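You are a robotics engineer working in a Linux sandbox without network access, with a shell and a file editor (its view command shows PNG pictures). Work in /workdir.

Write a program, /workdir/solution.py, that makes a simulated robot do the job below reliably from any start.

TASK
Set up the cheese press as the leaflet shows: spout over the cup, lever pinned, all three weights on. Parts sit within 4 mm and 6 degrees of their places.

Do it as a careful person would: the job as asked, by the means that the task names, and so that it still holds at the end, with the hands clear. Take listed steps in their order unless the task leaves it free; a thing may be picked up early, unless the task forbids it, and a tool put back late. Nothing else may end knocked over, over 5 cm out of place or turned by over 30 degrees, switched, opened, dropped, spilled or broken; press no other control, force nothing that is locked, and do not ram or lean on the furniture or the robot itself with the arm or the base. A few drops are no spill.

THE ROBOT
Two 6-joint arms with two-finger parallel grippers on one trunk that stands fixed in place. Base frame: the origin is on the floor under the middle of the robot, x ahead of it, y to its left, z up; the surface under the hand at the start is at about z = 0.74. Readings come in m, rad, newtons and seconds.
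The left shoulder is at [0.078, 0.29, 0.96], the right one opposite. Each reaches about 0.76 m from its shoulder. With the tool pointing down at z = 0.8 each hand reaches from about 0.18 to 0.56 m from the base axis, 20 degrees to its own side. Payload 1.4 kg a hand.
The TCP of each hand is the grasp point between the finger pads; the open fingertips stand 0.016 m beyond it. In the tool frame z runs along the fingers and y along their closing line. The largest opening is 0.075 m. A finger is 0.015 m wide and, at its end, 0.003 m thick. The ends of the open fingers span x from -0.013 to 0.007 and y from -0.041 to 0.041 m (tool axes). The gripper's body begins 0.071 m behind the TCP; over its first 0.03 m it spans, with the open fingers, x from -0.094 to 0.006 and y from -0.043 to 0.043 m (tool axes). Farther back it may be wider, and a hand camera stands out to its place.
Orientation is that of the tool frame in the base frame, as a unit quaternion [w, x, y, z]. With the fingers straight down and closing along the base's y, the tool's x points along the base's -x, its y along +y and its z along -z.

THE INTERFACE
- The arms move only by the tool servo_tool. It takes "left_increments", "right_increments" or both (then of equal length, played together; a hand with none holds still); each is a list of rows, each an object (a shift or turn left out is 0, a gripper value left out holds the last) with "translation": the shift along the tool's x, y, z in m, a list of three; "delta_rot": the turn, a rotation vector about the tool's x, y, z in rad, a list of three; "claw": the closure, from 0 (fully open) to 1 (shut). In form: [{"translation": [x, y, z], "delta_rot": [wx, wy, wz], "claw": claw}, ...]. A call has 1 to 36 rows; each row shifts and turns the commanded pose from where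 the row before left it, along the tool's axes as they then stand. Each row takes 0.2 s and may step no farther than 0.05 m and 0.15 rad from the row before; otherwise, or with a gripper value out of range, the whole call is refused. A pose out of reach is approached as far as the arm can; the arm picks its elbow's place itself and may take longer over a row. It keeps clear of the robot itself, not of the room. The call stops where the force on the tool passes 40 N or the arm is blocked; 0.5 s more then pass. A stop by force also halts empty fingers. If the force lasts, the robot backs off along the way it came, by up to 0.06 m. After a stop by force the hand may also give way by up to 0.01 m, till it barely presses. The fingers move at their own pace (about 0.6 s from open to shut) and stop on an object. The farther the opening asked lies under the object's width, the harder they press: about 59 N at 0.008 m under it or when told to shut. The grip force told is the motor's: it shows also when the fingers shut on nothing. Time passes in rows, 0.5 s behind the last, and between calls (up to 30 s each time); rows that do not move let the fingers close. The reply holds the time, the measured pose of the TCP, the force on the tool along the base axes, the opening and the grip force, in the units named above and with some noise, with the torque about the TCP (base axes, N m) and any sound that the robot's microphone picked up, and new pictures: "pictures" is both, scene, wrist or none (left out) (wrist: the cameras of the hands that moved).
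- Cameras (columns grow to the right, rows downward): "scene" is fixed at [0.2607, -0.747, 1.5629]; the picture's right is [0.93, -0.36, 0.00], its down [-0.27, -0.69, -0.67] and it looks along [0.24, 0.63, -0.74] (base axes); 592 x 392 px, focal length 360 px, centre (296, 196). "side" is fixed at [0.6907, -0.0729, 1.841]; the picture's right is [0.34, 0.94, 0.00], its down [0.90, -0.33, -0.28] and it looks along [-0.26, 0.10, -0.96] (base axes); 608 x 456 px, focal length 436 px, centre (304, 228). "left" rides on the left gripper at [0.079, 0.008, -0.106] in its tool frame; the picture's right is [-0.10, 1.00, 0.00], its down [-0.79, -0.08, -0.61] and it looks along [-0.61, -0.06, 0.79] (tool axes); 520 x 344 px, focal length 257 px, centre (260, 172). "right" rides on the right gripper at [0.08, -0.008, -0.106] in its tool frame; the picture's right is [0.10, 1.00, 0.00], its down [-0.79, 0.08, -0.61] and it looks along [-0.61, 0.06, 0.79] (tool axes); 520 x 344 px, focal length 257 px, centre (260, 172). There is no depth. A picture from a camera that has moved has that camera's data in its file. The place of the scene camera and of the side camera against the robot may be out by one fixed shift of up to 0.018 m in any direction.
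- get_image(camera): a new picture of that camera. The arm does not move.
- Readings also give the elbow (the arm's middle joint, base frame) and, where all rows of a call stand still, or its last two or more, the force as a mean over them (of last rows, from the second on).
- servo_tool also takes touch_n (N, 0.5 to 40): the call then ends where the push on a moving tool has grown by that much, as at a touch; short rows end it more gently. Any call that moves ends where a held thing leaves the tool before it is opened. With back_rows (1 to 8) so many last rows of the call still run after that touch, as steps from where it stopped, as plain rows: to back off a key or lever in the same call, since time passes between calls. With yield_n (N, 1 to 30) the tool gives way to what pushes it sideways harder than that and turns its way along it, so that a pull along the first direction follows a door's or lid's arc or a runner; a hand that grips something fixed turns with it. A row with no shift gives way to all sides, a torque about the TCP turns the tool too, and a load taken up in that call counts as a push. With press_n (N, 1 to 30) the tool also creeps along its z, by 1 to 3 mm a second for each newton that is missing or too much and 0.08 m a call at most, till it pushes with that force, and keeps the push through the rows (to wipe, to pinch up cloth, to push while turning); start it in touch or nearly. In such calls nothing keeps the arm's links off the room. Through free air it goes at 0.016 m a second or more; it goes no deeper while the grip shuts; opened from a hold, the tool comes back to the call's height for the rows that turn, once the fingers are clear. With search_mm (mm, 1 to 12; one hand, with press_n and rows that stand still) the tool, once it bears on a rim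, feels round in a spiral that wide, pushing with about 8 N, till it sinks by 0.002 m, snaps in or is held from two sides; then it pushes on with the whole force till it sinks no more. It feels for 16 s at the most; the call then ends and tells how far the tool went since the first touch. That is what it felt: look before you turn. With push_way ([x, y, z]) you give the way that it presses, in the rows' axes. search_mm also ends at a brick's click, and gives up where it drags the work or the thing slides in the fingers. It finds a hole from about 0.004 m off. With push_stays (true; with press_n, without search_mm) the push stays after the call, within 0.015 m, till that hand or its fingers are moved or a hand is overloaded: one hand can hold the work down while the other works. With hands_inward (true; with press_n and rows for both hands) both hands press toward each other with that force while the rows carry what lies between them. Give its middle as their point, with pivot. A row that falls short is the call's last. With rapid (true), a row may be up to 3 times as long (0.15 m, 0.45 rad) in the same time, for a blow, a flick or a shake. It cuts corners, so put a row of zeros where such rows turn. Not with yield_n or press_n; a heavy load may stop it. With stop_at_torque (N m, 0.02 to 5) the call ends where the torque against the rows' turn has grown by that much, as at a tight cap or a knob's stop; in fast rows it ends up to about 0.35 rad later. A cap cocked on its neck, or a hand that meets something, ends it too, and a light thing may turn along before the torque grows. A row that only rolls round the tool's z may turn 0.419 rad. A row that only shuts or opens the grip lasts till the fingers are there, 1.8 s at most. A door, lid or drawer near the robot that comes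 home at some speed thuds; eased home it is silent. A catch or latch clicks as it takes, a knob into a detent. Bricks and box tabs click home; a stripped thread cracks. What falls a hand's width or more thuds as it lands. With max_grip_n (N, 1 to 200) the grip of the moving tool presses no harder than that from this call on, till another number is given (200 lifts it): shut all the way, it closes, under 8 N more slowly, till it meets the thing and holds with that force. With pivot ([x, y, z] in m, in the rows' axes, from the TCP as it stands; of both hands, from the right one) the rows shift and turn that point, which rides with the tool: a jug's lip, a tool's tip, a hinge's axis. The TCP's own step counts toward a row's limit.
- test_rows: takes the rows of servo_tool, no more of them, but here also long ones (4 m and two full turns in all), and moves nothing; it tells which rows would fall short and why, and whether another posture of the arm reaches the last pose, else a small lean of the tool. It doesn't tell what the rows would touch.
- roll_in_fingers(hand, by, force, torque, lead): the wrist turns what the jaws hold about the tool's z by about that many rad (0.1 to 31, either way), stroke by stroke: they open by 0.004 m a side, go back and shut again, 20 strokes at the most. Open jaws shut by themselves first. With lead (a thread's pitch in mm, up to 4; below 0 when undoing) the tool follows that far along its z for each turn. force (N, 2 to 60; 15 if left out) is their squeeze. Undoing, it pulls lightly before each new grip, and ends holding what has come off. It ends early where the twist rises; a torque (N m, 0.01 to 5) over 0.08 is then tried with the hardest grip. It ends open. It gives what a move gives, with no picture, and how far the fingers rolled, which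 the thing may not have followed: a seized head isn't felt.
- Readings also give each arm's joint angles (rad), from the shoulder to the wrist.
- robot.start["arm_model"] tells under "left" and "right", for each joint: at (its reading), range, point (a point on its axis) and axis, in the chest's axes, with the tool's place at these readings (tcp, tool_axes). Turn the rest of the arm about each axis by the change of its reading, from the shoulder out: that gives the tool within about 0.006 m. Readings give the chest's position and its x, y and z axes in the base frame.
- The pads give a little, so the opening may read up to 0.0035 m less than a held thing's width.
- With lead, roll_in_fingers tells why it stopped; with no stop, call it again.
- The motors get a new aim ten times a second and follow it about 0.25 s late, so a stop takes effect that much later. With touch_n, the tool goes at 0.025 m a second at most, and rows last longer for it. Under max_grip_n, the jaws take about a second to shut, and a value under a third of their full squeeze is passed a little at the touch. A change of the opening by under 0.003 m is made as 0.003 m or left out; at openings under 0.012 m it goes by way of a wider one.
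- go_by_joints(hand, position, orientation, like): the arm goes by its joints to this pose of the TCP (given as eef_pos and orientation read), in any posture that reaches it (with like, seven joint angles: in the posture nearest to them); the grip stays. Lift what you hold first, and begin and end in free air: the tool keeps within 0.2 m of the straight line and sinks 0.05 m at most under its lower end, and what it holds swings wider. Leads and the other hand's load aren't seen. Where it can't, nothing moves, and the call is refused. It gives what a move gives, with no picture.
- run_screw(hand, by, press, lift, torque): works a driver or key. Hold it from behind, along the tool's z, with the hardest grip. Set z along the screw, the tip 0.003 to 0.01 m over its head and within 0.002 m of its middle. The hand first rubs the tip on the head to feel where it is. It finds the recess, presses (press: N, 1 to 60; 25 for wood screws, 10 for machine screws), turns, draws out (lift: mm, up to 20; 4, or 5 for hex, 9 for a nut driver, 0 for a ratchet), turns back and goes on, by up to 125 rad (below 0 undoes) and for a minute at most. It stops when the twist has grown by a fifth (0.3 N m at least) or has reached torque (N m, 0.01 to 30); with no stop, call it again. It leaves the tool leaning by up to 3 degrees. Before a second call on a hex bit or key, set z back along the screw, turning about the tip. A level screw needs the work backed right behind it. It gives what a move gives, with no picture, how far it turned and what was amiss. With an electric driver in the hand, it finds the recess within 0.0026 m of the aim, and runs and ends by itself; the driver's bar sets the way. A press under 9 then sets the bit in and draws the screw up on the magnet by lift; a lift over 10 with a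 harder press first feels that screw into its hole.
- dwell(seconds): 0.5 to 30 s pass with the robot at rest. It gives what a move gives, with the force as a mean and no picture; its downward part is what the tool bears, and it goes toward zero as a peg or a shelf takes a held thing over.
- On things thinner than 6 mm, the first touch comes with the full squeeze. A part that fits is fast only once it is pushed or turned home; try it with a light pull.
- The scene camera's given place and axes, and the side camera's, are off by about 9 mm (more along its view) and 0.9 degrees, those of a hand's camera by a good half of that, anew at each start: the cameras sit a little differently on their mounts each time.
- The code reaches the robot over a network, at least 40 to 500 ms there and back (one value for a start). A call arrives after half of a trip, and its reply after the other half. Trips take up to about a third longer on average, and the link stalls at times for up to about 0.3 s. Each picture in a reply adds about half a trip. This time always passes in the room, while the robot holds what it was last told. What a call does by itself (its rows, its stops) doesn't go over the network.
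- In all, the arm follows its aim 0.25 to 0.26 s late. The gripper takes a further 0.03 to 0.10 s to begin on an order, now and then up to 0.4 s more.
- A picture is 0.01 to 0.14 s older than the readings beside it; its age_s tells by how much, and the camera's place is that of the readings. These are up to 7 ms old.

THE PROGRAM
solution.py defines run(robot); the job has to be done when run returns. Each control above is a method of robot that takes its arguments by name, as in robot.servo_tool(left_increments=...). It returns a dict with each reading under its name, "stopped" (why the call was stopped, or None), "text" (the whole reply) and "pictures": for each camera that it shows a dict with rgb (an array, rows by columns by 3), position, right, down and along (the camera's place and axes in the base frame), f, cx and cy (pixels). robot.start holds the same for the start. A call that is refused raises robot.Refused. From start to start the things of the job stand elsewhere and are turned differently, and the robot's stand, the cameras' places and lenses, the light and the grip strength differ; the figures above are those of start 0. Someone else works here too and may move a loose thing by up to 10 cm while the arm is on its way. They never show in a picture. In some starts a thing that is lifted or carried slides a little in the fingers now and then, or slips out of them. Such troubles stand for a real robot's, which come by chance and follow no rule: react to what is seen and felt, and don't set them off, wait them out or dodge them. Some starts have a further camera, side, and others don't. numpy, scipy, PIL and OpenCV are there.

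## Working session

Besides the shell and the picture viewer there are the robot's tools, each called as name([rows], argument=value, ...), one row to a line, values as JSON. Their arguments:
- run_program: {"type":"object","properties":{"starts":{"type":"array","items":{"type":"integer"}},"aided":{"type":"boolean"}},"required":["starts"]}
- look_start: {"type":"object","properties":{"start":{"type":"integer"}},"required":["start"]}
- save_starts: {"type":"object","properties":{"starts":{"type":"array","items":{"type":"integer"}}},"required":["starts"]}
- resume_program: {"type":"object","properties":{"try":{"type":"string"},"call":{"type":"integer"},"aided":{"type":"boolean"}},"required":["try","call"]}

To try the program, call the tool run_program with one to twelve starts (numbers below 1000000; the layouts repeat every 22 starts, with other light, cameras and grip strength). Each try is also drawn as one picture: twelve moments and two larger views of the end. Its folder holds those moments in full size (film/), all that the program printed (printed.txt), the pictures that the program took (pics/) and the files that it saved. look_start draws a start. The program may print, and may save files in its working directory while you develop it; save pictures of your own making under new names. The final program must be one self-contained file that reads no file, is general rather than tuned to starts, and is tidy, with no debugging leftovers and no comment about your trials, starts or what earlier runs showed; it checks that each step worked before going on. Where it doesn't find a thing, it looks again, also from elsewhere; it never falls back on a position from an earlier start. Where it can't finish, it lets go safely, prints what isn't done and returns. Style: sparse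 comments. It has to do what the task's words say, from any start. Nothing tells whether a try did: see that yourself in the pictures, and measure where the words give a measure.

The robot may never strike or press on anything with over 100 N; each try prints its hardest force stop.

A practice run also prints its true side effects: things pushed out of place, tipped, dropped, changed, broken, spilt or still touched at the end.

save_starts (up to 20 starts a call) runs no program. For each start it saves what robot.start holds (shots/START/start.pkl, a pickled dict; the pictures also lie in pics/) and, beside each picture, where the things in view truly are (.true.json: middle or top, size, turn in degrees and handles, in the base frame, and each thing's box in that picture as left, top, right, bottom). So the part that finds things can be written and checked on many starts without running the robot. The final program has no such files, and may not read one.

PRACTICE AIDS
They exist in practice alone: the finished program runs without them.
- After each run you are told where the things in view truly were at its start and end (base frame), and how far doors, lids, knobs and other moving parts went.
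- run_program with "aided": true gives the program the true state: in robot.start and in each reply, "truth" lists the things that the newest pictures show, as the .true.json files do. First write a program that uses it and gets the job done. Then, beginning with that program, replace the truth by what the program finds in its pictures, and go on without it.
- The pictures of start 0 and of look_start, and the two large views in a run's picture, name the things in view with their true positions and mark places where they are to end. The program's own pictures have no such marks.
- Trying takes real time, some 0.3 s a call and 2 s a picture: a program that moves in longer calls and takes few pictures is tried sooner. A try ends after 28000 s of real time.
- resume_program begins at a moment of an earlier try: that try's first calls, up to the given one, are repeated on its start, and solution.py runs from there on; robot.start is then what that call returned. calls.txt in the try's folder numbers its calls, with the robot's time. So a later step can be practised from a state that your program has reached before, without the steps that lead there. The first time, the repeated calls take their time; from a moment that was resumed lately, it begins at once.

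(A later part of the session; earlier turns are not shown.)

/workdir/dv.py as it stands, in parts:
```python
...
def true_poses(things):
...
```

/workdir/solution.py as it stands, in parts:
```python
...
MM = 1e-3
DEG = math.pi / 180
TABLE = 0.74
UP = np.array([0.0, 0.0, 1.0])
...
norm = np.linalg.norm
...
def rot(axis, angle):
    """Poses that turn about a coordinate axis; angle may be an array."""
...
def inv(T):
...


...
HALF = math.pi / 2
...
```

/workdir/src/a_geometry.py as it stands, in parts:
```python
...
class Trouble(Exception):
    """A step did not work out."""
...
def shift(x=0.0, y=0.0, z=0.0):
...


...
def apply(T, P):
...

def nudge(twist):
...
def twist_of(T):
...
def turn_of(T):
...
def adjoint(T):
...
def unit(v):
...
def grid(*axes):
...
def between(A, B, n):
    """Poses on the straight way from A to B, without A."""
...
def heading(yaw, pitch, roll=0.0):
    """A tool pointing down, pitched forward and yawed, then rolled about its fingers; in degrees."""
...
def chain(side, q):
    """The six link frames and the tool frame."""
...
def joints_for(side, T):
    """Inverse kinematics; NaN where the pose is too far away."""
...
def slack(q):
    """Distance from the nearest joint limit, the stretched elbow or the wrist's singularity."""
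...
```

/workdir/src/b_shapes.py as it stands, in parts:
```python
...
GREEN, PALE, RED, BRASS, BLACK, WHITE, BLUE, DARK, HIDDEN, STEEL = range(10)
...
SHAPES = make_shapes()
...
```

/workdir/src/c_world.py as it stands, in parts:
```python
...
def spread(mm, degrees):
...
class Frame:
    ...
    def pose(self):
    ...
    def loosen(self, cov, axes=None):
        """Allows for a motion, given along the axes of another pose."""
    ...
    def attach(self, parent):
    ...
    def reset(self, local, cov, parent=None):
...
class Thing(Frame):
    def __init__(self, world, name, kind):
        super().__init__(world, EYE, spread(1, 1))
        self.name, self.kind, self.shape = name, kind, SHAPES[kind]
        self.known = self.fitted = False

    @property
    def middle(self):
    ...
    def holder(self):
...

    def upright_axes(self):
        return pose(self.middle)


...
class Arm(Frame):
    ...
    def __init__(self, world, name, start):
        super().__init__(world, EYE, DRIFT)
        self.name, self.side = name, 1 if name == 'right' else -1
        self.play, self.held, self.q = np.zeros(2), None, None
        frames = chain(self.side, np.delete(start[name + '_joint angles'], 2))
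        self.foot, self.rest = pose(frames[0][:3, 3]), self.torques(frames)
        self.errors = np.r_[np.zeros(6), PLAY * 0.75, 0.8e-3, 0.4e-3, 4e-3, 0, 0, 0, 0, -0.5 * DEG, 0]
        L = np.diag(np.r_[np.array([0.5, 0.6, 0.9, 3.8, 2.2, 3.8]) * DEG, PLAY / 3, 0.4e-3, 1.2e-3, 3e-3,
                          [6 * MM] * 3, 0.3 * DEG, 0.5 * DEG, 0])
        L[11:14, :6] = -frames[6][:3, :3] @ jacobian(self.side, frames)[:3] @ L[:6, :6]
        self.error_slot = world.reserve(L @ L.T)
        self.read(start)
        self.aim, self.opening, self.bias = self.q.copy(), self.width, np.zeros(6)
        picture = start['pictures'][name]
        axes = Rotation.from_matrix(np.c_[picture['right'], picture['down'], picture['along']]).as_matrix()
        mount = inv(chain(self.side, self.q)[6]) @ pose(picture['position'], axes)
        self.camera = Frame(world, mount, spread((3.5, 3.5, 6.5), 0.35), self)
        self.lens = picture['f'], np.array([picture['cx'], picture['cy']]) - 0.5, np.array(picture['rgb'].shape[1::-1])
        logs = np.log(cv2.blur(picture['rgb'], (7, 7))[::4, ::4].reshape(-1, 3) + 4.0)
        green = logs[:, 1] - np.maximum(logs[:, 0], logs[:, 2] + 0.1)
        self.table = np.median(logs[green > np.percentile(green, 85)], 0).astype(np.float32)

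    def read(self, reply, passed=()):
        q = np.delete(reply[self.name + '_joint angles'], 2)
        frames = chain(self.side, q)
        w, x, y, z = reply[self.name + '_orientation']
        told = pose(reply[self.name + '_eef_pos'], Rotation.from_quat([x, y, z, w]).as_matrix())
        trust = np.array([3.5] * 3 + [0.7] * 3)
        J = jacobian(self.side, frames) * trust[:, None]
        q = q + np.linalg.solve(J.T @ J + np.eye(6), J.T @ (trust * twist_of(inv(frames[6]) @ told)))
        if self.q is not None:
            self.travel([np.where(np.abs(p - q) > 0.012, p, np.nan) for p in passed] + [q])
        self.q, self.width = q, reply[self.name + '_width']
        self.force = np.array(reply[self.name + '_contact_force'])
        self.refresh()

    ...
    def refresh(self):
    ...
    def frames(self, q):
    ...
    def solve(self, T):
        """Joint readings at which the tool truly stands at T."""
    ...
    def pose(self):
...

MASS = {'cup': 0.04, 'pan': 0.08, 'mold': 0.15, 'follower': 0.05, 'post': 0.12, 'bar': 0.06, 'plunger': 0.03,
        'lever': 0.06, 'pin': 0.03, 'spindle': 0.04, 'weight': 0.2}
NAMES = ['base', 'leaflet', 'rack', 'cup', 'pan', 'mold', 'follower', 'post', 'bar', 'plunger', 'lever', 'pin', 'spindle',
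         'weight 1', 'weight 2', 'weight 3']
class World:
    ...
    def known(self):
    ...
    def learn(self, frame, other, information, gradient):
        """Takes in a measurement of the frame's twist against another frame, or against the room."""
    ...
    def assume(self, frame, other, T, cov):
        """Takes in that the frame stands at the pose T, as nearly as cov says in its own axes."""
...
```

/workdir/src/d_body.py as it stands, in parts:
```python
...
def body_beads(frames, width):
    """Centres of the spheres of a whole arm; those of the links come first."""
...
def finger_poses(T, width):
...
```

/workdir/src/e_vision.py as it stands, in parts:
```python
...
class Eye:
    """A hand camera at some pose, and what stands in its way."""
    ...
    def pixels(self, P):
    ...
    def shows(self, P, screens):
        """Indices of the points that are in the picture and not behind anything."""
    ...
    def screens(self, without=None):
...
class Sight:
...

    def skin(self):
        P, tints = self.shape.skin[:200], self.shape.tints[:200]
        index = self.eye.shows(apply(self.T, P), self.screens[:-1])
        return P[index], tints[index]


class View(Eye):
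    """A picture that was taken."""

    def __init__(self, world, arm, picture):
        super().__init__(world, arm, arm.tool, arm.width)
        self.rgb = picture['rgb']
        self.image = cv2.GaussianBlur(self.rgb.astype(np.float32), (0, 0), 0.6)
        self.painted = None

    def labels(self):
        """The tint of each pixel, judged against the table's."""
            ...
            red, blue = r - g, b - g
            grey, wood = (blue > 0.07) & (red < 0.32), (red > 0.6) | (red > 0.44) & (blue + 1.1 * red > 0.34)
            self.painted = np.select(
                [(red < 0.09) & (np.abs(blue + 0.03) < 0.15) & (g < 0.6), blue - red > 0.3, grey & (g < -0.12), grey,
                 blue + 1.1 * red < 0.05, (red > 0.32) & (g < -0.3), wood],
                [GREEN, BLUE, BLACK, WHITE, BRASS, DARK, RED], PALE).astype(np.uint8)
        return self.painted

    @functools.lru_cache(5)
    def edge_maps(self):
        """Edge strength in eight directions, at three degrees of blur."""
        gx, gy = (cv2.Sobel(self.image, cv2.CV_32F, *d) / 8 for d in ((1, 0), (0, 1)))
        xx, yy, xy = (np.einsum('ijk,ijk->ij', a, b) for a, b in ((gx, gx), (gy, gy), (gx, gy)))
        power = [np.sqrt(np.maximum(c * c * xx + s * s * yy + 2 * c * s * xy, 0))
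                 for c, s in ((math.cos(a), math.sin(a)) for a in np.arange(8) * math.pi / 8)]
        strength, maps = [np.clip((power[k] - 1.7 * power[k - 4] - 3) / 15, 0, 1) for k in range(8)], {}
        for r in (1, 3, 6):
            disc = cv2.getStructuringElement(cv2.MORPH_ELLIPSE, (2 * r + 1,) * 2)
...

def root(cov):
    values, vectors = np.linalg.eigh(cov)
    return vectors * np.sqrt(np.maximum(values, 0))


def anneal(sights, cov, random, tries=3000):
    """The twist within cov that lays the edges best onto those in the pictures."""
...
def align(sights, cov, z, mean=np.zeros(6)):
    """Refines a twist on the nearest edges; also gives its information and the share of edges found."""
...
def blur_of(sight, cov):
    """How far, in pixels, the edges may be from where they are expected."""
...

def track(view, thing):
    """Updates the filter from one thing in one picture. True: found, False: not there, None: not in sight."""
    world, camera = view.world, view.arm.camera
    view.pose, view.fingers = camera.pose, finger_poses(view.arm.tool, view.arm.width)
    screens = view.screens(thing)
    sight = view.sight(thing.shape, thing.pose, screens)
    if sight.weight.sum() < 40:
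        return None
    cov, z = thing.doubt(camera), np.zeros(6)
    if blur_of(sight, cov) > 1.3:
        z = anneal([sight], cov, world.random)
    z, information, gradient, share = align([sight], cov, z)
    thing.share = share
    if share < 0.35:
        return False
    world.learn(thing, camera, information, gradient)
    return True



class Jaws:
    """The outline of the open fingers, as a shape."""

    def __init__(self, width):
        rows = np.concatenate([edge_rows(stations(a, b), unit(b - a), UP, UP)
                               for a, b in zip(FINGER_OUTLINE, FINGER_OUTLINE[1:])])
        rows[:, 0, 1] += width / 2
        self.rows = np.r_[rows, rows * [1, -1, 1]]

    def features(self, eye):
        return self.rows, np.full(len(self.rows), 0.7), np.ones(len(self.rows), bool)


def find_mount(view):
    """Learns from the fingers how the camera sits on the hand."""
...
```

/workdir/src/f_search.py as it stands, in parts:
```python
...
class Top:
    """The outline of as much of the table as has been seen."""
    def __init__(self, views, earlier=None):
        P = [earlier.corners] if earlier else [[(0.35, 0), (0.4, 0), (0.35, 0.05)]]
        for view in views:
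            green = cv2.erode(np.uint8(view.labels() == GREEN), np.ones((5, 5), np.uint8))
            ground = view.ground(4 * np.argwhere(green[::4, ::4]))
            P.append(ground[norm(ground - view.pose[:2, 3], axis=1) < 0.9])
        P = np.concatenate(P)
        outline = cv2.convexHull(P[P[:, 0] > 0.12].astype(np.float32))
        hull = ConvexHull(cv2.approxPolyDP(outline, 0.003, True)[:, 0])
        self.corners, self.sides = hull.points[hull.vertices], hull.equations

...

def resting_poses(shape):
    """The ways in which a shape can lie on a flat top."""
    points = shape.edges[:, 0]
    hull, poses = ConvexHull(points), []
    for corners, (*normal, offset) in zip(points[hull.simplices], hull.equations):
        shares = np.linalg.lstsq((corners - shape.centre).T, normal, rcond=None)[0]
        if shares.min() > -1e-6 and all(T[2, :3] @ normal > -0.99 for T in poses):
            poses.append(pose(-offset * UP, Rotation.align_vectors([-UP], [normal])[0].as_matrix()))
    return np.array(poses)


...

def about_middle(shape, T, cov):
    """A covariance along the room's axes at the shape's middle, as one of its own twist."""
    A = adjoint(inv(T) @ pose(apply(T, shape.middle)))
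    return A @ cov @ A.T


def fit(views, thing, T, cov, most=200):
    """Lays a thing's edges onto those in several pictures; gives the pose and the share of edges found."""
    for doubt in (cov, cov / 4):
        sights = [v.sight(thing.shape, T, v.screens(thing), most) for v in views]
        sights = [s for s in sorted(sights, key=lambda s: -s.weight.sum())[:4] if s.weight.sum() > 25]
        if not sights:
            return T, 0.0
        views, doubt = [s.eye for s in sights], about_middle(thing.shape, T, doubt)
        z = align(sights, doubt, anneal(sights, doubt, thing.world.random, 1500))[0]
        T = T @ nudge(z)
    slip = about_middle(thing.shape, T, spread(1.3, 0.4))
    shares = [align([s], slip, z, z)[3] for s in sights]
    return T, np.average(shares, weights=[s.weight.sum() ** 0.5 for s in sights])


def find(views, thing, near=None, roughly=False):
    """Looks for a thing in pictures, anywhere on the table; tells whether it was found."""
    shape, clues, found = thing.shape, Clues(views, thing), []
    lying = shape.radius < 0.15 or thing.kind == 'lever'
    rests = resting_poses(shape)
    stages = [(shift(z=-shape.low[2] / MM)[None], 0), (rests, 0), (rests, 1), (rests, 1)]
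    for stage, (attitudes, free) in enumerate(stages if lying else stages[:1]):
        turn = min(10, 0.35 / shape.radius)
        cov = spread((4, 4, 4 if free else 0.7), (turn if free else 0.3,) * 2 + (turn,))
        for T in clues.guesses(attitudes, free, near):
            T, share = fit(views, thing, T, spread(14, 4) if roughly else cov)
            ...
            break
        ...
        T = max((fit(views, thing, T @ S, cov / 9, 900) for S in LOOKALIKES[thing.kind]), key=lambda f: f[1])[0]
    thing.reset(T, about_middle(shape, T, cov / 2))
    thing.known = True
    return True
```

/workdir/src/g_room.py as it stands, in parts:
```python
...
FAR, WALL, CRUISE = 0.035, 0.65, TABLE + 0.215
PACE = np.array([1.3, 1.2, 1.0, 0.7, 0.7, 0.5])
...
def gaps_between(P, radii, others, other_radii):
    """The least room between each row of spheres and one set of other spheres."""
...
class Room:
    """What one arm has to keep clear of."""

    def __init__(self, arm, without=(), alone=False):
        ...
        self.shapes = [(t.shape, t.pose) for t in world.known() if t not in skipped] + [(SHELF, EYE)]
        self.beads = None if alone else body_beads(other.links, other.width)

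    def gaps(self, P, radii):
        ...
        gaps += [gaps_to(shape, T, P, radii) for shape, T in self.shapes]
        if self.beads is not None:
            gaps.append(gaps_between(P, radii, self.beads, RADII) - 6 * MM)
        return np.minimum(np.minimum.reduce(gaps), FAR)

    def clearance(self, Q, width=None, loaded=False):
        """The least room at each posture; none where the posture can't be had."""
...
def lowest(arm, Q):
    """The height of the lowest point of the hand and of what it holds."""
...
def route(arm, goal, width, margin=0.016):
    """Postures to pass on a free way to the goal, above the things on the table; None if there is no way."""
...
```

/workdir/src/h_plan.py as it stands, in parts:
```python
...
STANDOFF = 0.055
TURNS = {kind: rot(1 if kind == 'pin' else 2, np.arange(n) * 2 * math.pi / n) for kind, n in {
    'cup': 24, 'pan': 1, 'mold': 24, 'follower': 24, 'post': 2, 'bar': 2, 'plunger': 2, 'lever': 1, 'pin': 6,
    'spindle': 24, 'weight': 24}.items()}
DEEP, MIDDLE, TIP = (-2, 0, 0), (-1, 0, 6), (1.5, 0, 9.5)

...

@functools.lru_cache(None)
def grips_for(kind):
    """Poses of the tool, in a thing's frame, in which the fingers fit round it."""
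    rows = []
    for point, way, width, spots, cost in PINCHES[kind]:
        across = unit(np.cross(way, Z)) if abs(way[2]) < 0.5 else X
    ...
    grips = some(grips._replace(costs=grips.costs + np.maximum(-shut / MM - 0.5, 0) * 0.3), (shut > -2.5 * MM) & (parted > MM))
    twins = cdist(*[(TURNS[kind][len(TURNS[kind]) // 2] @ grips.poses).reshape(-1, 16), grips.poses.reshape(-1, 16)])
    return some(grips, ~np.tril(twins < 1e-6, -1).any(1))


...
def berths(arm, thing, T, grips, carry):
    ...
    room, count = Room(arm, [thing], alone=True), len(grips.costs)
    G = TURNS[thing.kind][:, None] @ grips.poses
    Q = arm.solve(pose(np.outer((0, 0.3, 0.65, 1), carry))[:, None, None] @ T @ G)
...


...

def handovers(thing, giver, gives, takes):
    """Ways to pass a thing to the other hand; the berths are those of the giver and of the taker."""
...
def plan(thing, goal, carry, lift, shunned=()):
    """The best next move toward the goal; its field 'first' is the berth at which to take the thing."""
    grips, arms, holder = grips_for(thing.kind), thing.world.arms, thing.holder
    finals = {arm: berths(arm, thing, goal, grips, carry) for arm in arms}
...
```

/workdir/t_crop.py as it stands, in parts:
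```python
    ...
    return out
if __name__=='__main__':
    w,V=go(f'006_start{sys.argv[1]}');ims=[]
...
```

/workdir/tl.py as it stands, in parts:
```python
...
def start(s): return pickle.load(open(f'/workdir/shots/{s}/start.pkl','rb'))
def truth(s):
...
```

```bash
cd /workdir && python - <<'E'
p='src/c_world.py';s=open(p).read()
s=s.replace("self.aim, self.opening, self.bias = self.q.copy(), self.width, np.zeros(6)",
"self.command, self.lead = self.reading, np.zeros(6)\n        self.home = joints_for(self.side, pose((0.29, -0.44 * self.side, 1.03)) @ heading(0, 10))")
s=s.replace("""        self.force = np.array(reply[self.name + '_contact_force'])
""","""        self.reading = chain(self.side, q)[6]
""")
s=s.replace("self.known = self.fitted = False","self.known = self.fitted = False\n        self.turns = rot(1 if kind == 'pin' else 2, np.linspace(0, 2 * math.pi, SYMMETRY.get(kind, 1), endpoint=False))")
s=s.replace("NAMES = [","SYMMETRY = {'cup': 24, 'mold': 24, 'follower': 24, 'post': 2, 'bar': 2, 'plunger': 2, 'pin': 6, 'spindle': 24, 'weight': 24}\nNAMES = [")
s=s.replace("""    def upright_axes(self):
        return pose(self.middle)
""","""    def unsettle(self, mm, degrees):
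        self.loosen(spread(mm, degrees), pose(self.middle))
""")
open(p,'w').write(s)

p='src/h_plan.py';s=open(p).read()
a=s.index("TURNS = {");b=s.index("DEEP, MIDDLE")
s=s[:a]+s[b:]
s=s.replace("def grips_for(kind):","def grips_for(thing):").replace("PINCHES[kind]","PINCHES[thing.kind]").replace("SHAPES[kind]","thing.shape")
s=s.replace("twins = cdist(*[(TURNS[kind][len(TURNS[kind]) // 2] @ grips.poses).reshape(-1, 16), grips.poses.reshape(-1, 16)])","twins = cdist((thing.turns[len(thing.turns) // 2] @ grips.poses).reshape(-1, 16), grips.poses.reshape(-1, 16))")
s=s.replace("TURNS[thing.kind]","thing.turns").replace("grips_for(thing.kind)","grips_for(thing)")
open(p,'w').write(s)

p='src/g_room.py';s=open(p).read()
s=s.replace("self.beads = None if alone else body_beads(other.links, other.width)","self.beads = body_beads(other.frames(other.home) if alone else other.links, other.width)")
s=s.replace("""        if self.beads is not None:
            gaps.append(gaps_between(P, radii, self.beads, RADII) - 6 * MM)
        return np.minimum(np.minimum.reduce(gaps), FAR)""","""        return np.minimum.reduce(gaps + [gaps_between(P, radii, self.beads, RADII) - 6 * MM])""")
s=s.replace('"""What one arm has to keep clear of."""','"""What one arm has to keep clear of; alone, it counts on the other arm being parked."""')
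open(p,'w').write(s)

p='src/e_vision.py';s=open(p).read()
a=s.index("def track(view, thing)");b=s.index("class Jaws")
s=s[:a]+'''def track(view, thing, slip=None):
    """Updates the filter from one thing in one picture. True: seen, False: not there, None: can't tell."""
    world, camera = view.world, view.arm.camera
    view.pose, view.fingers = camera.pose, finger_poses(view.arm.tool, view.arm.width)
    sight = view.sight(thing.shape, thing.pose, view.screens(thing))
    if sight.weight.sum() < 40:
        return None
    cov, z = thing.doubt(camera) + (0 if slip is None else slip), np.zeros(6)
    for wide in (10, 1.3):
        if blur_of(sight, cov) > wide:
            z = anneal([sight], cov, world.random)
            if blur_of(sight, np.outer(z, z)) > 4:
                moved = view.sight(thing.shape, thing.pose @ nudge(z), sight.screens[:-1])
                sight.rows, sight.weight = (moved if moved.weight.sum() > 40 else sight).rows, (
                    moved if moved.weight.sum() > 40 else sight).weight
            break
    z, information, gradient, share = align([sight], cov, z)
    thing.share = share
    if sight.bare(z) > (0.3 if thing.kind == 'pan' else 0.06):
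        return False
    if share < (0.35 if slip is None else 0.48):
        return None
    if slip is not None:
        thing.loosen(slip)
    floor = about_middle(thing.shape, thing.pose, spread(2.5, 1) if thing.kind in ('rack', 'leaflet') else spread(0.15, 0.06))
    damping = np.linalg.inv(np.eye(6) + information @ floor)
    world.learn(thing, camera, damping @ information, damping @ gradient)
    return True


'''+s[b:]
s=s.replace("""    for wide in (10, 1.3):
        if blur_of(sight, cov) > wide:
            z = anneal([sight], cov, world.random)
            if blur_of(sight, np.outer(z, z)) > 4:
                moved = view.sight(thing.shape, thing.pose @ nudge(z), sight.screens[:-1])
                sight.rows, sight.weight = (moved if moved.weight.sum() > 40 else sight).rows, (
                    moved if moved.weight.sum() > 40 else sight).weight
            break
""","""    if blur_of(sight, cov) > 1.3:
        z = anneal([sight], cov, world.random)
        moved = view.sight(thing.shape, thing.pose @ nudge(z), sight.screens[:-1])
        if moved.weight.sum() < 40:
            return None
        sight.rows, sight.weight = moved.rows, moved.weight
""")
a=s.index("    def skin(self)");b=s.index("class View")
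s=s[:a]+'''    def bare(self, z):
        """The share of the shape's surface at which the picture shows only the table."""
        P = apply(self.T @ nudge(z), self.shape.skin)
        P = P[self.eye.shows(P, self.screens[:-1])]
        u, v = self.eye.pixels(apply(inv(self.eye.pose), P)).round().astype(int).T
        return self.eye.green()[v, u].sum() / (len(P) + 25)


'''+s[b:]
s=s.replace("""    @functools.lru_cache(5)
    def edge_maps""","""    def green(self):
        return cv2.erode(np.uint8(self.labels() == GREEN), np.ones((5, 5), np.uint8))

    @functools.lru_cache(5)
    def edge_maps""")
s=s.replace("def root(cov):",'''def about_middle(shape, T, cov):
    """A covariance along the room's axes at the shape's middle, as one of its own twist."""
    A = adjoint(inv(T) @ pose(apply(T, shape.middle)))
    return A @ cov @ A.T


def root(cov):''')
open(p,'w').write(s)

p='src/f_search.py';s=open(p).read()
a=s.index("def about_middle");b=s.index("def fit(")
s=s[:a]+s[b:]
s=s.replace("""            green = cv2.erode(np.uint8(view.labels() == GREEN), np.ones((5, 5), np.uint8))
            ground = view.ground(4 * np.argwhere(green[::4, ::4]))""","""            ground = view.ground(4 * np.argwhere(view.green()[::4, ::4]))""")
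s=s.replace("def resting_poses","@functools.lru_cache(None)\ndef resting_poses")
s=s.replace("""    thing.reset(T, about_middle(shape, T, cov / 2))
    thing.known = True
    return True
""",'''    if thing.kind in ('bar', 'lever', 'weight') and T[2, 2] < -0.2:
        T = T @ pose(shape.middle) @ rot(0, math.pi) @ pose(-shape.middle)
    if roughly:
        camera = views[0].arm.camera
        thing.reset(inv(camera.pose) @ T, about_middle(shape, T, spread(3, 0.7)), camera)
        thing.attach(None)
    else:
        thing.reset(T, about_middle(shape, T, spread(2, min(3, 0.12 / shape.radius))))
    thing.known, thing.fitted, thing.share = True, False, share
    lay_down(thing, 12 if roughly else 1)
    return True


def lay_down(thing, leeway=1):
    """Takes in that a thing rests on the table, where it nearly seems to."""
    T, centre = thing.pose, thing.shape.centre
    rests = resting_poses(thing.shape)
    rest = rests[np.argmax(rests[:, 2, :3] @ T[2, :3])]
    at = apply(T, centre)
    sink = at[2] - TABLE - apply(rest, centre)[2]
    lean = np.cross(T[:3, :3] @ rest[2, :3], UP)
    if abs(sink) < 3 * MM * leeway and norm(lean) < min(0.06, 3 * MM / thing.shape.radius) * leeway:
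        T = pose(at - sink * UP) @ nudge(np.r_[0, 0, 0, lean]) @ pose(-at) @ T
        A = adjoint(inv(thing.pose) @ pose(at))
        thing.world.assume(thing, None, T, A @ spread((500, 500, 0.3), (0.1, 0.1, 90)) @ A.T)
''')
open(p,'w').write(s)
E
cat > src/i_pilot.py <<'E'


# ------------------------------------------------------- moving and looking

MOST_LEAD = np.r_[[0.013] * 3, [0.05] * 3]


def apart(A, B):
    """Shift and turn from A to B, along the room's axes."""
    return np.r_[B[:3, 3] - A[:3, 3], twist_of(B @ inv(A))[3:]]


def led(T, lead):
    return pose(T[..., :3, 3] + lead[..., :3], nudge(lead)[..., :3, :3] @ T[..., :3, :3])


def viewpoints(arm, points, near, far, n=5000):
    """Postures in which the camera has one of the points in the free part of its picture."""
    random = arm.world.random
    H = heading(*random.uniform((-120, 0, -110), (120, 105, 110), (n, 3)).T)
    spots = unit(np.c_[random.uniform((-0.5, -0.45), (0.5, -0.12), (n, 2)), np.ones(n)]) * random.uniform(near, far, (n, 1))
    spots = (H[:, :3, :3] @ apply(arm.camera.local, spots)[..., None])[..., 0]
    Q = arm.solve(pose(random.choice(points, n) - spots) @ H)
    return Q[(slack(Q) > 0.2) & (np.abs(Q[:, 4] - HALF) < 1.0)]


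class Pilot:
    def __init__(self, robot):
        self.robot, self.world = robot, World(robot.start)
        self.views = []

    def servo(self, arm, poses, opening=None, **options):
        """Plays commanded poses and comes to rest."""
        poses = np.concatenate([[arm.command], poses])
        rows = [{'translation': t[:3].tolist(), 'delta_rot': t[3:].tolist()}
                for t in twist_of(inv(poses[:-1]) @ poses[1:])] + [{}]
        if opening is not None:
            rows[0]['claw'] = float(np.clip(1 - opening / WIDEST, 0, 1))
        for part in np.array_split(np.arange(len(rows)), 1 + (len(rows) - 1) // 36):
            reply = self.robot.servo_tool(**{arm.name + '_increments': [rows[i] for i in part]}, **options)
            arm.read(reply, joints_for(arm.side, poses[part]))
            arm.command = poses[min(part[-1] + 1, len(poses) - 1)]
            if reply['stopped'] or any('reach' in key for key in reply):
                arm.command, arm.lead = arm.reading, np.zeros(6)
                raise Trouble(reply['stopped'] or 'out of reach')

    def grip(self, arm, opening, **options):
        self.servo(arm, [arm.command], opening, **options)

    def travel(self, arm, goal, opening=None):
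        """Goes by a free way to a posture."""
        stops = route(arm, goal, arm.width if opening is None else opening) if slack(goal) > 0 else None
        if stops is None:
            raise Trouble('no free way')
        Q = np.concatenate([np.linspace(a, b, 30, endpoint=False) for a, b in zip([arm.q] + stops, stops)] + [[goal]])
        T = chain(arm.side, Q)[6]
        tips = apply(T @ arm.held.local, arm.held.shape.skin[:4]) if arm.held else T[:, None, :3, 3]
        effort = np.maximum.reduce([norm(np.diff(T[:, :3, 3], axis=0), axis=1) / 0.032,
                                    norm(np.diff(tips, axis=0), axis=2).max(1) / 0.04,
                                    turn_of(inv(T[:-1]) @ T[1:]) / 0.12, np.abs(np.diff(Q, axis=0)).max(1) / 0.12])
        done = np.r_[0, np.cumsum(effort)]
        effort = effort * (1 + np.exp(-done[:-1]) + 1.5 * np.exp(done[1:] - done[-1])) * (1.25 if arm.held else 1)
        done = np.r_[0, np.cumsum(effort + 1e-9)]
        times = np.linspace(0, done[-1], 2 + int(done[-1]))[1:]
        Q = np.stack([np.interp(times, done, column) for column in Q.T], 1)
        fading = np.outer(np.exp(-times / 4), apart(arm.reading, arm.command))
        self.servo(arm, led(chain(arm.side, Q)[6], fading), opening)
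        arm.lead = np.clip(apart(arm.reading, arm.command), -MOST_LEAD, MOST_LEAD) * 0.7

    def park(self, arm):
        if not arm.held and np.abs(arm.q - arm.home).max() > 0.1:
            self.travel(arm, arm.home, WIDEST)

    def glide(self, arm, T, learn=0.7, step=0.014):
        """Moves the tool straight toward a true pose, and learns by how much the command has to lead."""
        q = arm.solve(T)
        if slack(q) < -0.02:
            raise Trouble('out of reach')
        aim = led(chain(arm.side, q)[6], arm.lead)
        change = apart(arm.command, aim)
        self.servo(arm, between(arm.command, aim, 1 + int(max(norm(change[:3]) / step, norm(change[3:]) / 0.06))))
        arm.lead = np.clip(arm.lead + learn * (apart(arm.reading, arm.command) - arm.lead), -MOST_LEAD, MOST_LEAD)

    def bring(self, arm, T, within, marks=np.zeros((1, 3)), most=4, weights=np.ones((3, 3)) * np.eye(3)):
        """Glides until the marks, given in the tool's frame, are near enough to where the pose T has them."""
        for _ in range(most):
            miss = norm((apply(arm.tool, marks) - apply(T, marks)) @ weights, axis=1).max()
            if miss < within and turn_of(inv(T) @ arm.tool) < 1.2 * DEG:
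                return
            self.glide(arm, T)
        if norm(arm.tool[:3, 3] - T[:3, 3]) > 0.012:
            raise Trouble('the hand is held up')

    def snap(self, arm):
        view = View(self.world, arm, self.robot.get_image(camera=arm.name)['pictures'][arm.name])
        self.views = self.views[-11:] + [view]
        return view

    def follow(self, view, thing):
        """Tracks a thing in a picture, allowing for some slip if it isn't just where it was."""
        if thing.holder:
            thing.loosen(spread((0.3, 0.05, 0.3), (0.1, 0.4, 0.1)), thing.holder.tool)
            A = adjoint(inv(thing.local))
            slip = A @ spread((6, 1, 6), (3, 12, 3)) @ A.T
        else:
            slip = about_middle(thing.shape, thing.pose, spread((7, 7, 1.5), (1, 1, min(12, 0.6 / thing.shape.radius))))
        thing.share = None
        seen = track(view, thing)
        if not seen and thing.share is not None:
            seen = track(view, thing, slip) or seen
        return seen

    def look(self, arm, *wanted):
        """Takes a picture and brings the known things up to date; gives those that were seen."""
        view, seen = self.snap(arm), []
        eye = view.pose[:3, 3]
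        things = sorted(self.world.known(), key=lambda t: norm(t.middle - eye) / t.shape.radius ** 0.5)
        for thing in things:
            if thing in wanted or len(seen) < 6 and norm(thing.middle - eye) < 0.55:
                state = self.follow(view, thing)
                seen += [thing] * bool(state)
                if state is False and not thing.holder and not thing.fitted:
                    self.mislay(thing)
        view.pose = arm.camera.pose
        return seen

    def mislay(self, thing):
        thing.known = False

    def view_from(self, arm, Q, rate, keep_off=None, most=70):
        """Goes to the free posture among Q that has the best rating; tells whether there was one."""
        Q = Q[:600]
        Q = Q[Room(arm).clearance(Q, WIDEST) > 0.024]
        if keep_off is not None and len(Q):
            Q = Q[gaps_between(body_beads(arm.frames(Q), WIDEST), RADII, *keep_off) > 0.03]
        Q = Q[:most]
        rates = np.array([rate(Eye(self.world, arm, T, WIDEST), q) for T, q in zip(arm.frames(Q)[6], Q)])
        rates = rates * np.exp(-0.08 * norm((Q - arm.q) * PACE, axis=1))
        for i in np.argsort(-rates)[:3]:
            if rates[i] > 0 and route(arm, Q[i], WIDEST):
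                self.travel(arm, Q[i], WIDEST)
                return True
        return False

    def overhead(self, arm, points, near, far):
        """Viewpoints at which the hand stays above anything that may stand on the table."""
        Q = viewpoints(arm, points, near, far, 9000)
        T = arm.frames(Q)[6]
        return Q[(lowest(arm, Q) > CRUISE + 0.01) & (T[:, 0, 3] < 0.62) & (T[:, 2, 2] < -0.6)]

    def calibrate(self, arm):
        """Learns the arm's errors from the base of the press, seen in unlike postures."""
        base, used = self.world.base, []

        def rate(eye, q):
            novelty = min(norm((q - p) * (0.7, 1, 1, 1, 1.3, 1)) for p in used)
            return min(eye.sight(base.shape, base.pose, eye.screens(base), 60).weight.sum(), 700) * min(novelty, 1.3)

        for x, y, yaw, pitch in ((0.4, 0.08, 25, 16), (0.46, -0.02, 15, 25), (0.44, 0.16, 60, 22), (0.33, -0.03, 5, 12)) * 2:
            if not base.known or not used:
                self.travel(arm, joints_for(arm.side, pose((x, -arm.side * y, 1.03)) @ heading(arm.side * yaw, pitch)), WIDEST)
            elif not self.view_from(arm, self.overhead(arm, [base.middle - 0.05 * UP], 0.28, 0.42), rate):
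                continue
            view = self.snap(arm)
            if not (base.known and track(view, base) and base.share > 0.5):
                base.known = False
                if not (find([view], base, roughly=True) and track(view, base)):
                    continue
                used = used[:2]
            used.append(arm.q)
            if len(used) == 5:
                break
        if len(used) < 3:
            raise Trouble('the base of the press was not found')

    def scan(self, arm, cells, wanted):
        """Takes the picture that shows most of the places which are still wanted."""
        def shown(eye):
            index = eye.shows(cells, eye.screens())
            return index, np.minimum(0.38 / norm(cells[index] - eye.pose[:3, 3], axis=1), 1.1) ** 3

        def rate(eye, _):
            index, sharpness = shown(eye)
            return np.minimum(wanted[index], 1) @ sharpness

        points = cells[(wanted > 0.5 * wanted.max()) & (arm.side * cells[:, 1] < 0.15)]
        if not len(points) or not self.view_from(arm, self.overhead(arm, points, 0.28, 0.45), rate):
            return False
        self.look(arm)
        index, sharpness = shown(self.views[-1])
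        wanted[index] *= np.exp(-0.9 * sharpness)
        return True

    def survey(self):
        world = self.world
        cells = grid(np.arange(0.19, 0.82, 0.04), np.arange(-0.56, 0.57, 0.04), [TABLE + 0.012])
        wanted, views = np.ones(len(cells)), []
        for arm in world.arms:
            find_mount(View(world, arm, self.robot.start['pictures'][arm.name]))
        self.park(world.left)
        for arm in world.arms[::-1]:
            self.calibrate(arm)
            views.append(self.views[-1])
            for _ in range(5):
                if not world.base.known:
                    self.calibrate(arm)
                views += self.views[-1:] * self.scan(arm, cells, wanted * (arm.side * cells[:, 1] < 0.1) if False else wanted)
            self.park(arm)
        world.top = Top(views)
        for name in SEARCH_ORDER * 2:
            if not world.things[name].known:
                find(views, world.things[name])

    def seek(self, thing, near=None):
        """Looks for a thing, first near where it was and then everywhere, until it is found."""
        world, views = self.world, self.views[-1:]
        cells = grid(np.arange(0.17, 0.86, 0.035), np.arange(-0.6, 0.61, 0.035), [TABLE + 0.012])
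        cells = cells[world.top.beyond(cells) < 0]
        wanted = 0.1 + (0 * cells[:, 0] if near is None else np.exp(-(norm(cells - near, axis=1) / 0.13) ** 2))
        for count in range(10):
            free = [arm for arm in world.arms if not arm.held]
            arm = max(free, key=lambda arm: wanted @ np.exp(-3 * arm.side * cells[:, 1]))
            self.park(world.other(arm))
            if self.scan(arm, cells, wanted):
                views = views[-5:] + self.views[-1:]
                for other in world.things.values():
                    if not other.known and (other is thing or count == 1):
                        find(views, other, near if count < 3 and other is thing else None)
            if thing.known:
                return
        raise Trouble('not found')


SEARCH_ORDER = ['leaflet', 'bar', 'mold', 'pan', 'follower', 'lever', 'rack', 'post', 'cup', 'weight 1', 'weight 2',
                'weight 3', 'plunger', 'pin', 'spindle']
E
sed -i 's/wanted \* (arm.side \* cells\[:, 1\] < 0.1) if False else wanted/wanted/' src/i_pilot.py
cat > src/j_job.py <<'E'


# ------------------------------------------------------------------ the job

class Step:
    """Where a part belongs on its support, how deep it goes in and with how much play; in mm."""

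    def __init__(self, name, support, at, depth, play, marks=((0, 0, 0),), way=-Z, squeeze=200):
        self.name, self.support, self.at, self.way, self.squeeze = name, support, shift(*at), way, squeeze
        self.depth, self.play, self.marks = depth * MM, play * MM, np.array(marks) * MM


STEPS = [
    Step('cup', 'base', (0, -113, 5.5), 4.2, 2.0, squeeze=14),
    Step('pan', 'base', (0, 0, 47.6), 7, 1.1),
    Step('mold', 'pan', (0, 0, 2.9), 6, 1.1),
    Step('follower', 'mold', (0, 0, 35.4), 23.4, 3),
    Step('post', 'base', (90, 0, 24.6), 23, 0.7, [(0, -17, 0), (0, 17, 0)]),
    Step('bar', 'base', (0, 0, 139.7), 68.3, 1.5, [(-90, 0, 0), (90, 0, 0)]),
    Step('plunger', 'bar', (0, 0, -20.3), 38.3, 0.7, [(-10, 0, 0), (10, 0, 0)]),
    Step('lever', 'base', (56, 0, 174), 33, 1.2, [(-146, 0, 0), (34, 0, 0)]),
    Step('pin', 'base', (-90, -8.3, 187), 41.5, 1.2, [(0, 33, 0)], Y),
    Step('spindle', 'lever', (145, 0, 1), 19, 0.7),
    *[Step(f'weight {n + 1}', 'spindle', (0, 0, 22 + 15 * n), 58 - 15 * n, 2) for n in range(3)]]
HOVER = 0.022


class Job(Pilot):
    def seat(self, step, gap=0.0):
        return self.world.things[step.support].pose @ pose(-gap * step.way) @ step.at

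    def misfit(self, thing, step):
        """How far, and by what angle, a part is from its place."""
        off = inv(self.seat(step)) @ thing.pose
        axis = 1 if thing.kind == 'pin' else 2
        turn = math.acos(min(off[axis, axis], 1)) if len(thing.turns) > 2 else turn_of(off @ thing.turns).min()
        centre = np.zeros(3) if thing.kind == 'pan' else thing.shape.middle
        return norm(apply(off, centre) - centre), turn

    def take(self, arm, thing, berth, squeeze):
        """Goes round a thing, watching it on the way, and grips it."""
        def target(gap):
            return thing.pose @ pose(gap * berth.way) @ berth.grip

        planned, seen = target(0), False
        self.travel(arm, arm.solve(target(STANDOFF)), berth.opening)
        for gap, within in ((0.02, 3 * MM), (0, 1.3 * MM)):
            seen |= thing in self.look(arm, thing)
            off = twist_of(inv(planned) @ target(0))
            if not thing.known or norm(off[:3]) > 7 * MM or norm(off[3:]) > 9 * DEG:
                if gap == 0:
                    self.glide(arm, pose(planned[:3, :3] @ inv(berth.grip)[:3, :3] @ berth.way * STANDOFF) @ planned)
                raise Trouble('it has moved')
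            if not seen:
                thing.known = bool(thing.holder)
                raise Trouble('it is not to be seen')
            self.bring(arm, target(gap), within)
        self.grip(arm, 0, max_grip_n=squeeze)
        if not -5.5 * MM < arm.width - berth.width < 4 * MM:
            self.let_go(arm, berth, thing.pose)
            thing.unsettle(5, 5)
            raise Trouble('the grip is amiss')

    def hold(self, arm, thing, berth):
        """Takes in that the thing is now centred between this hand's fingers."""
        thing.attach(arm)
        thing.loosen(spread((1, 2.5, 1), (2.5, 2, 2.5)), arm.tool)
        A = adjoint(berth.grip)
        slack_y = 1.5 if berth.width < 6 * MM else 0.4
        self.world.assume(thing, arm, arm.tool @ inv(berth.grip), A @ spread((8, slack_y, 8), (3 * slack_y, 20, 3 * slack_y)) @ A.T)
        arm.held, arm.gripped, thing.fitted = thing, arm.width, False

    def let_go(self, arm, berth, T):
        """Opens the fingers and draws them back from a thing at the pose T."""
        self.grip(arm, berth.opening, max_grip_n=200)
        self.glide(arm, pose(T[:3, :3] @ berth.way * STANDOFF) @ arm.tool)

    def watch_load(self, arm):
        thing = arm.held
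        if arm.width < arm.gripped - 4 * MM or thing not in self.look(arm, thing, self.world.base):
            raise Trouble('it is not seen in the hand')

    def spot(self, arm, thing, step, T):
        """Brings the free hand's camera to where it best sees the part meet its support."""
        world, worker = self.world, thing.holder
        support, marks = world.things[step.support], apply(T, step.marks)
        lateral = np.eye(3) - np.outer(*[support.pose[:3, :3] @ step.way] * 2)

        def information(eye):
            total = []
            for mark in marks:
                doubt = 0
                for each in (thing, support):
                    sight = eye.sight(each.shape, each.pose, eye.screens(each), 200)
                    A = sight.rates(np.zeros(6))[2][:, :3] @ each.pose[:3, :3].T * MM
                    weight = sight.weight * np.exp(-(norm(apply(each.pose, sight.rows[:, 0]) - mark, axis=1) / 0.045) ** 2)
                    doubt = doubt + np.linalg.inv(A.T @ (A * weight[:, None]) + 0.01 * np.eye(3))
                total.append(np.linalg.inv(doubt))
            return np.array(total)

        own = information(Eye(world, worker, worker.tool, worker.width)) + 0.5 * np.eye(3)
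        path = worker.solve(np.array([self.seat(step, gap) for gap in (0, step.depth / 2)]) @ inv(self.seat(step)) @ T @ inv(thing.local))
        path = path[slack(path) > 0]
        beads = body_beads(worker.frames(path), WIDEST).reshape(-1, 3)
        return self.view_from(
            arm, viewpoints(arm, marks, 0.15, 0.34),
            lambda eye, _: 1 / np.trace(lateral @ np.linalg.inv(own + information(eye)).sum(0)),
            (beads, np.tile(RADII, len(path))) if len(path) else None)

    def fit(self, arm, thing, step, berth):
        """Lowers or pushes the held part into its place."""
        world, turn = self.world, berth.grip @ thing.local
        support, other = world.things[step.support], world.other(arm)

        def target(gap, offset=np.zeros(3)):
            return self.seat(step, gap) @ pose(offset) @ turn @ inv(thing.local)

        def gap_now():
            return -(apply(inv(self.seat(step) @ turn) @ thing.pose, step.marks) - step.marks).mean(0) @ step.way

        def observe():
            support.unsettle((0.15, 0.15, 0.05), (0.02, 0.02, 0.05))
            self.watch_load(arm)
            if watched:
                self.look(other, thing, support)

        self.park(other)
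        self.travel(arm, arm.solve(target(step.depth + HOVER)))
        self.watch_load(arm)
        watched = step.play < 1.6 * MM and self.spot(other, thing, step, self.seat(step, step.depth) @ turn)
        way = support.pose[:3, :3] @ step.way
        lateral = np.eye(3) - 0.75 * np.outer(way, way)
        for attempt in range(12):
            offset = np.cross(step.way, world.random.normal(0, 0.5 * step.play, 3)) * (attempt > 2)
            self.bring(arm, target(step.depth + 7 * MM), 2 * MM, apply(thing.local, step.marks), 2)
            observe()
            self.bring(arm, target(step.depth + 3.5 * MM, offset), 0.5 * step.play, apply(thing.local, step.marks), 5, lateral)
            for gap in step.depth - np.array([1, 5, 9]) * MM:
                self.glide(arm, target(gap, offset), 0, 2.5 * MM)
                if gap_now() < step.depth - min(3.5 * MM, 0.55 * step.depth):
                    break
            else:
                continue
            break
        else:
            self.glide(arm, target(step.depth + HOVER))
            raise Trouble('it does not go in')
        while gap > -5 * MM:
            gap = max(gap - 8 * MM, -5 * MM)
            self.glide(arm, target(gap), 0, 4 * MM)
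            if gap_now() - gap > 11 * MM:
                break
        observe()
        if gap_now() > 3 * MM:
            self.glide(arm, target(step.depth + HOVER))
            raise Trouble('it jams')
        self.glide(arm, arm.tool, 0)
        self.set_free(arm, thing, berth, self.seat(step), world.base)
        for each in (arm, other)[:1 + watched]:
            self.look(each, thing, support)

    def set_free(self, arm, thing, berth, T, parent=None):
        thing.attach(parent)
        thing.unsettle(1, 1.5)
        arm.held = None
        self.let_go(arm, berth, T)

    def put_down(self, arm, thing, T, berth):
        """Sets the held thing on the table at the pose T."""
        turn = berth.grip @ thing.local
        self.travel(arm, arm.solve(shift(z=35) @ T @ berth.grip))
        self.watch_load(arm)
        self.bring(arm, shift(z=8) @ T @ turn @ inv(thing.local), 2 * MM)
        self.glide(arm, shift(z=-3) @ T @ turn @ inv(thing.local), 0, 4 * MM)
        self.glide(arm, arm.tool, 0)
        self.set_free(arm, thing, berth, T)
        lay_down(thing, 2)
        self.look(arm, thing)

    def hand_over(self, giver, thing, move, squeeze):
        taker = self.world.other(giver)
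        self.travel(giver, giver.solve(move.at @ inv(thing.local)))
        self.watch_load(giver)
        self.take(taker, thing, move.second, squeeze)
        T = thing.pose
        self.grip(giver, move.berth.opening, max_grip_n=200)
        giver.held = None
        self.hold(taker, thing, move.second)
        self.let_go(giver, move.berth, T)
        self.park(giver)

    def advance(self, thing, step):
        """Makes the next move that brings a part nearer to its place."""
        world, seat = self.world, self.seat(step)
        carry = -(seat[:3, :3] @ step.way) * (step.depth + HOVER)
        lift = carry if norm(thing.pose[:3, 3] - seat[:3, 3]) < step.depth + 0.01 else 0.045 * UP
        move = plan(thing, seat, carry, lift)
        arm = move.arm
        self.park(world.other(arm))
        if not thing.holder:
            self.take(arm, thing, move.first, step.squeeze)
            self.hold(arm, thing, move.first)
            self.glide(arm, pose(lift) @ arm.tool, 0.5, 0.01)
            self.watch_load(arm)
        elif move.kind == 'relay':
            self.put_down(arm, thing, move.at, move.berth)
        elif move.kind == 'handover':
            self.hand_over(arm, thing, move, step.squeeze)
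        else:
            self.fit(arm, thing, step, move.berth)
            far, turn = self.misfit(thing, step)
            thing.fitted = far < 2 * MM + step.play and turn < 4.5 * DEG
            if not thing.fitted:
                raise Trouble('it is not in its place')
            level = self.seat(step) @ thing.turns[turn_of(inv(thing.pose) @ self.seat(step) @ thing.turns).argmin()]
            if thing.kind not in ('pin', 'lever'):
                world.assume(thing, world.base, level, spread((step.play / MM,) * 2 + (1,), (0.5, 0.5, 90)))

    def mount(self, step):
        thing, troubles = self.world.things[step.name], 0
        for _ in range(20):
            try:
                for needed in (self.world.base, thing):
                    if not needed.known:
                        self.seek(needed, needed.middle if needed.middle[2] > 0.7 else None)
                self.advance(thing, step)
            except Trouble as trouble:
                self.recover(thing, trouble)
                troubles += 1
            if thing.fitted or troubles > 7:
                break
        return thing.fitted

    def recover(self, thing, trouble):
        arm = thing.holder
        if arm and arm.width < arm.gripped - 4 * MM:
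            thing.attach(None)
            arm.held, thing.known = None, False


def run(robot):
    job = Job(robot)
    job.survey()
    for step in STEPS:
        if not job.mount(step):
            print('Not done:', step.name)
            return
E
cat > t_plan.py <<'E'
from dv import *
import tl,sys
def world_of(s):
    w=World(tl.start(s));tp=true_poses(tl.truth(s))
    for k,(T,tilt) in tp.items():
        if tilt:
            rests=resting_poses(SHAPES[k]);r=rests[np.argmin(np.abs(rests[:,2,2]))];c=apply(T,SHAPES[k].middle)
            T=pose((c[0],c[1],TABLE))@rot(2,np.arctan2(T[1,2],T[0,2])-np.arctan2(r[1,2],r[0,2]))@r;T[:2,3]-=apply(T,SHAPES[k].middle)[:2]-c[:2]
        if k in w.things: w.things[k].reset(T,spread(.5,.1));w.things[k].known=True
    b=w.base.pose;l=w.things['leaflet'];l.reset(pose((b[0,3]+.245,b[1,3],TABLE))@rot(2,-HALF),spread(1,1));l.known=True
    class Tp:
        def beyond(s,P): return np.maximum(np.abs(P[...,1])-.62,.2-P[...,0])
    w.top=Tp()
    for a in w.arms: a.q=a.home;a.refresh()
    return w
def desc(arm,T):
    q=arm.solve(T);return '%s pitch %.0f slack %.2f'%(arm.name[0],np.arccos(-T[2,2])/DEG,slack(q))
if __name__=='__main__':
  for s in map(int,sys.argv[1:]):
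    w=world_of(s);j=Job.__new__(Job);j.world=w;out=[f'L{s} base {w.base.pose[:2,3]}']
    for st in STEPS:
        t=w.things[st.name];t0=time.time();txt=''
        if not t.known: out.append(st.name+' unknown');t.known=True;t.reset(j.seat(st),spread(.1,.1));continue
        for k in range(6):
            seat=j.seat(st);carry=-(seat[:3,:3]@st.way)*(st.depth+HOVER)
            try: m=plan(t,seat,carry,.045*UP)
            except Trouble as e: txt+=' FAIL';break
            a=m.arm
            def put(a,T,wd): a.q=a.solve(T);a.width=wd;a.refresh()
            if not t.holder:
                txt+=' | pick %s c%.1f'%(desc(a,t.pose@m.first.grip),m.cost);put(a,t.pose@m.first.grip,m.first.width);t.attach(a);a.held=t
            elif m.kind=='relay':
                txt+=' RELAY';t.reset(m.at@m.berth.grip@t.local,spread(.1,.1));a.held=None
            elif m.kind=='handover':
                txt+=' HAND';b=w.other(a);put(b,m.at@m.second.grip,m.second.width);t.reset(inv(m.second.grip),spread(.1,.1),b);a.held=None;b.held=t
            else:
                txt+=' fit %s c%.1f'%(desc(a,seat@m.berth.grip),m.cost);break
        for a in w.arms: a.held=None;a.q=a.home;a.width=.075;a.refresh()
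        t.reset(j.seat(st),spread(.1,.1))
        out.append('  %-9s%s  %.1fs'%(st.name,txt,time.time()-t0))
    print('\n'.join(out))
E
export OMP_NUM_THREADS=1 OPENBLAS_NUM_THREADS=1; python t_plan.py 0
```

```text
L0 base [0.49 0.08]
  cup       | pick l pitch 15 slack 0.48 c1.0 fit l pitch 15 slack 1.05 c0.7  0.2s
  pan       | pick l pitch 0 slack 0.60 c2.9 fit l pitch 0 slack 0.50 c1.7  0.5s
  mold      | pick l pitch 30 slack 1.17 c0.8 fit l pitch 30 slack 1.15 c0.3  0.3s
  follower  | pick l pitch 15 slack 1.05 c1.2 fit l pitch 15 slack 0.62 c0.8  0.2s
  post      | pick r pitch 60 slack 0.92 c0.2 fit r pitch 60 slack 0.43 c0.1  0.2s
  bar       | pick l pitch 45 slack 0.76 c4.5 HAND fit r pitch 60 slack 0.46 c0.4  1.1s
  plunger   | pick r pitch 45 slack 0.97 c1.4 fit r pitch 45 slack 0.59 c1.8  0.1s
  lever     | pick r pitch 15 slack 0.57 c5.4 HAND fit l pitch 90 slack 0.37 c0.2  0.5s
  pin       | pick r pitch 15 slack 0.54 c8.2 HAND fit l pitch 60 slack 0.60 c1.2  1.2s
  spindle   | pick r pitch 60 slack 0.42 c0.1 fit r pitch 60 slack 0.78 c0.0  0.7s
  weight 1  | pick r pitch 45 slack 0.40 c2.1 fit r pitch 45 slack 1.05 c0.7  0.4s
  weight 2  | pick r pitch 30 slack 0.32 c2.7 fit r pitch 30 slack 0.75 c1.2  0.4s
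  weight 3  | pick r pitch 45 slack 0.37 c2.6 fit r pitch 45 slack 1.13 c1.1  0.5s
```

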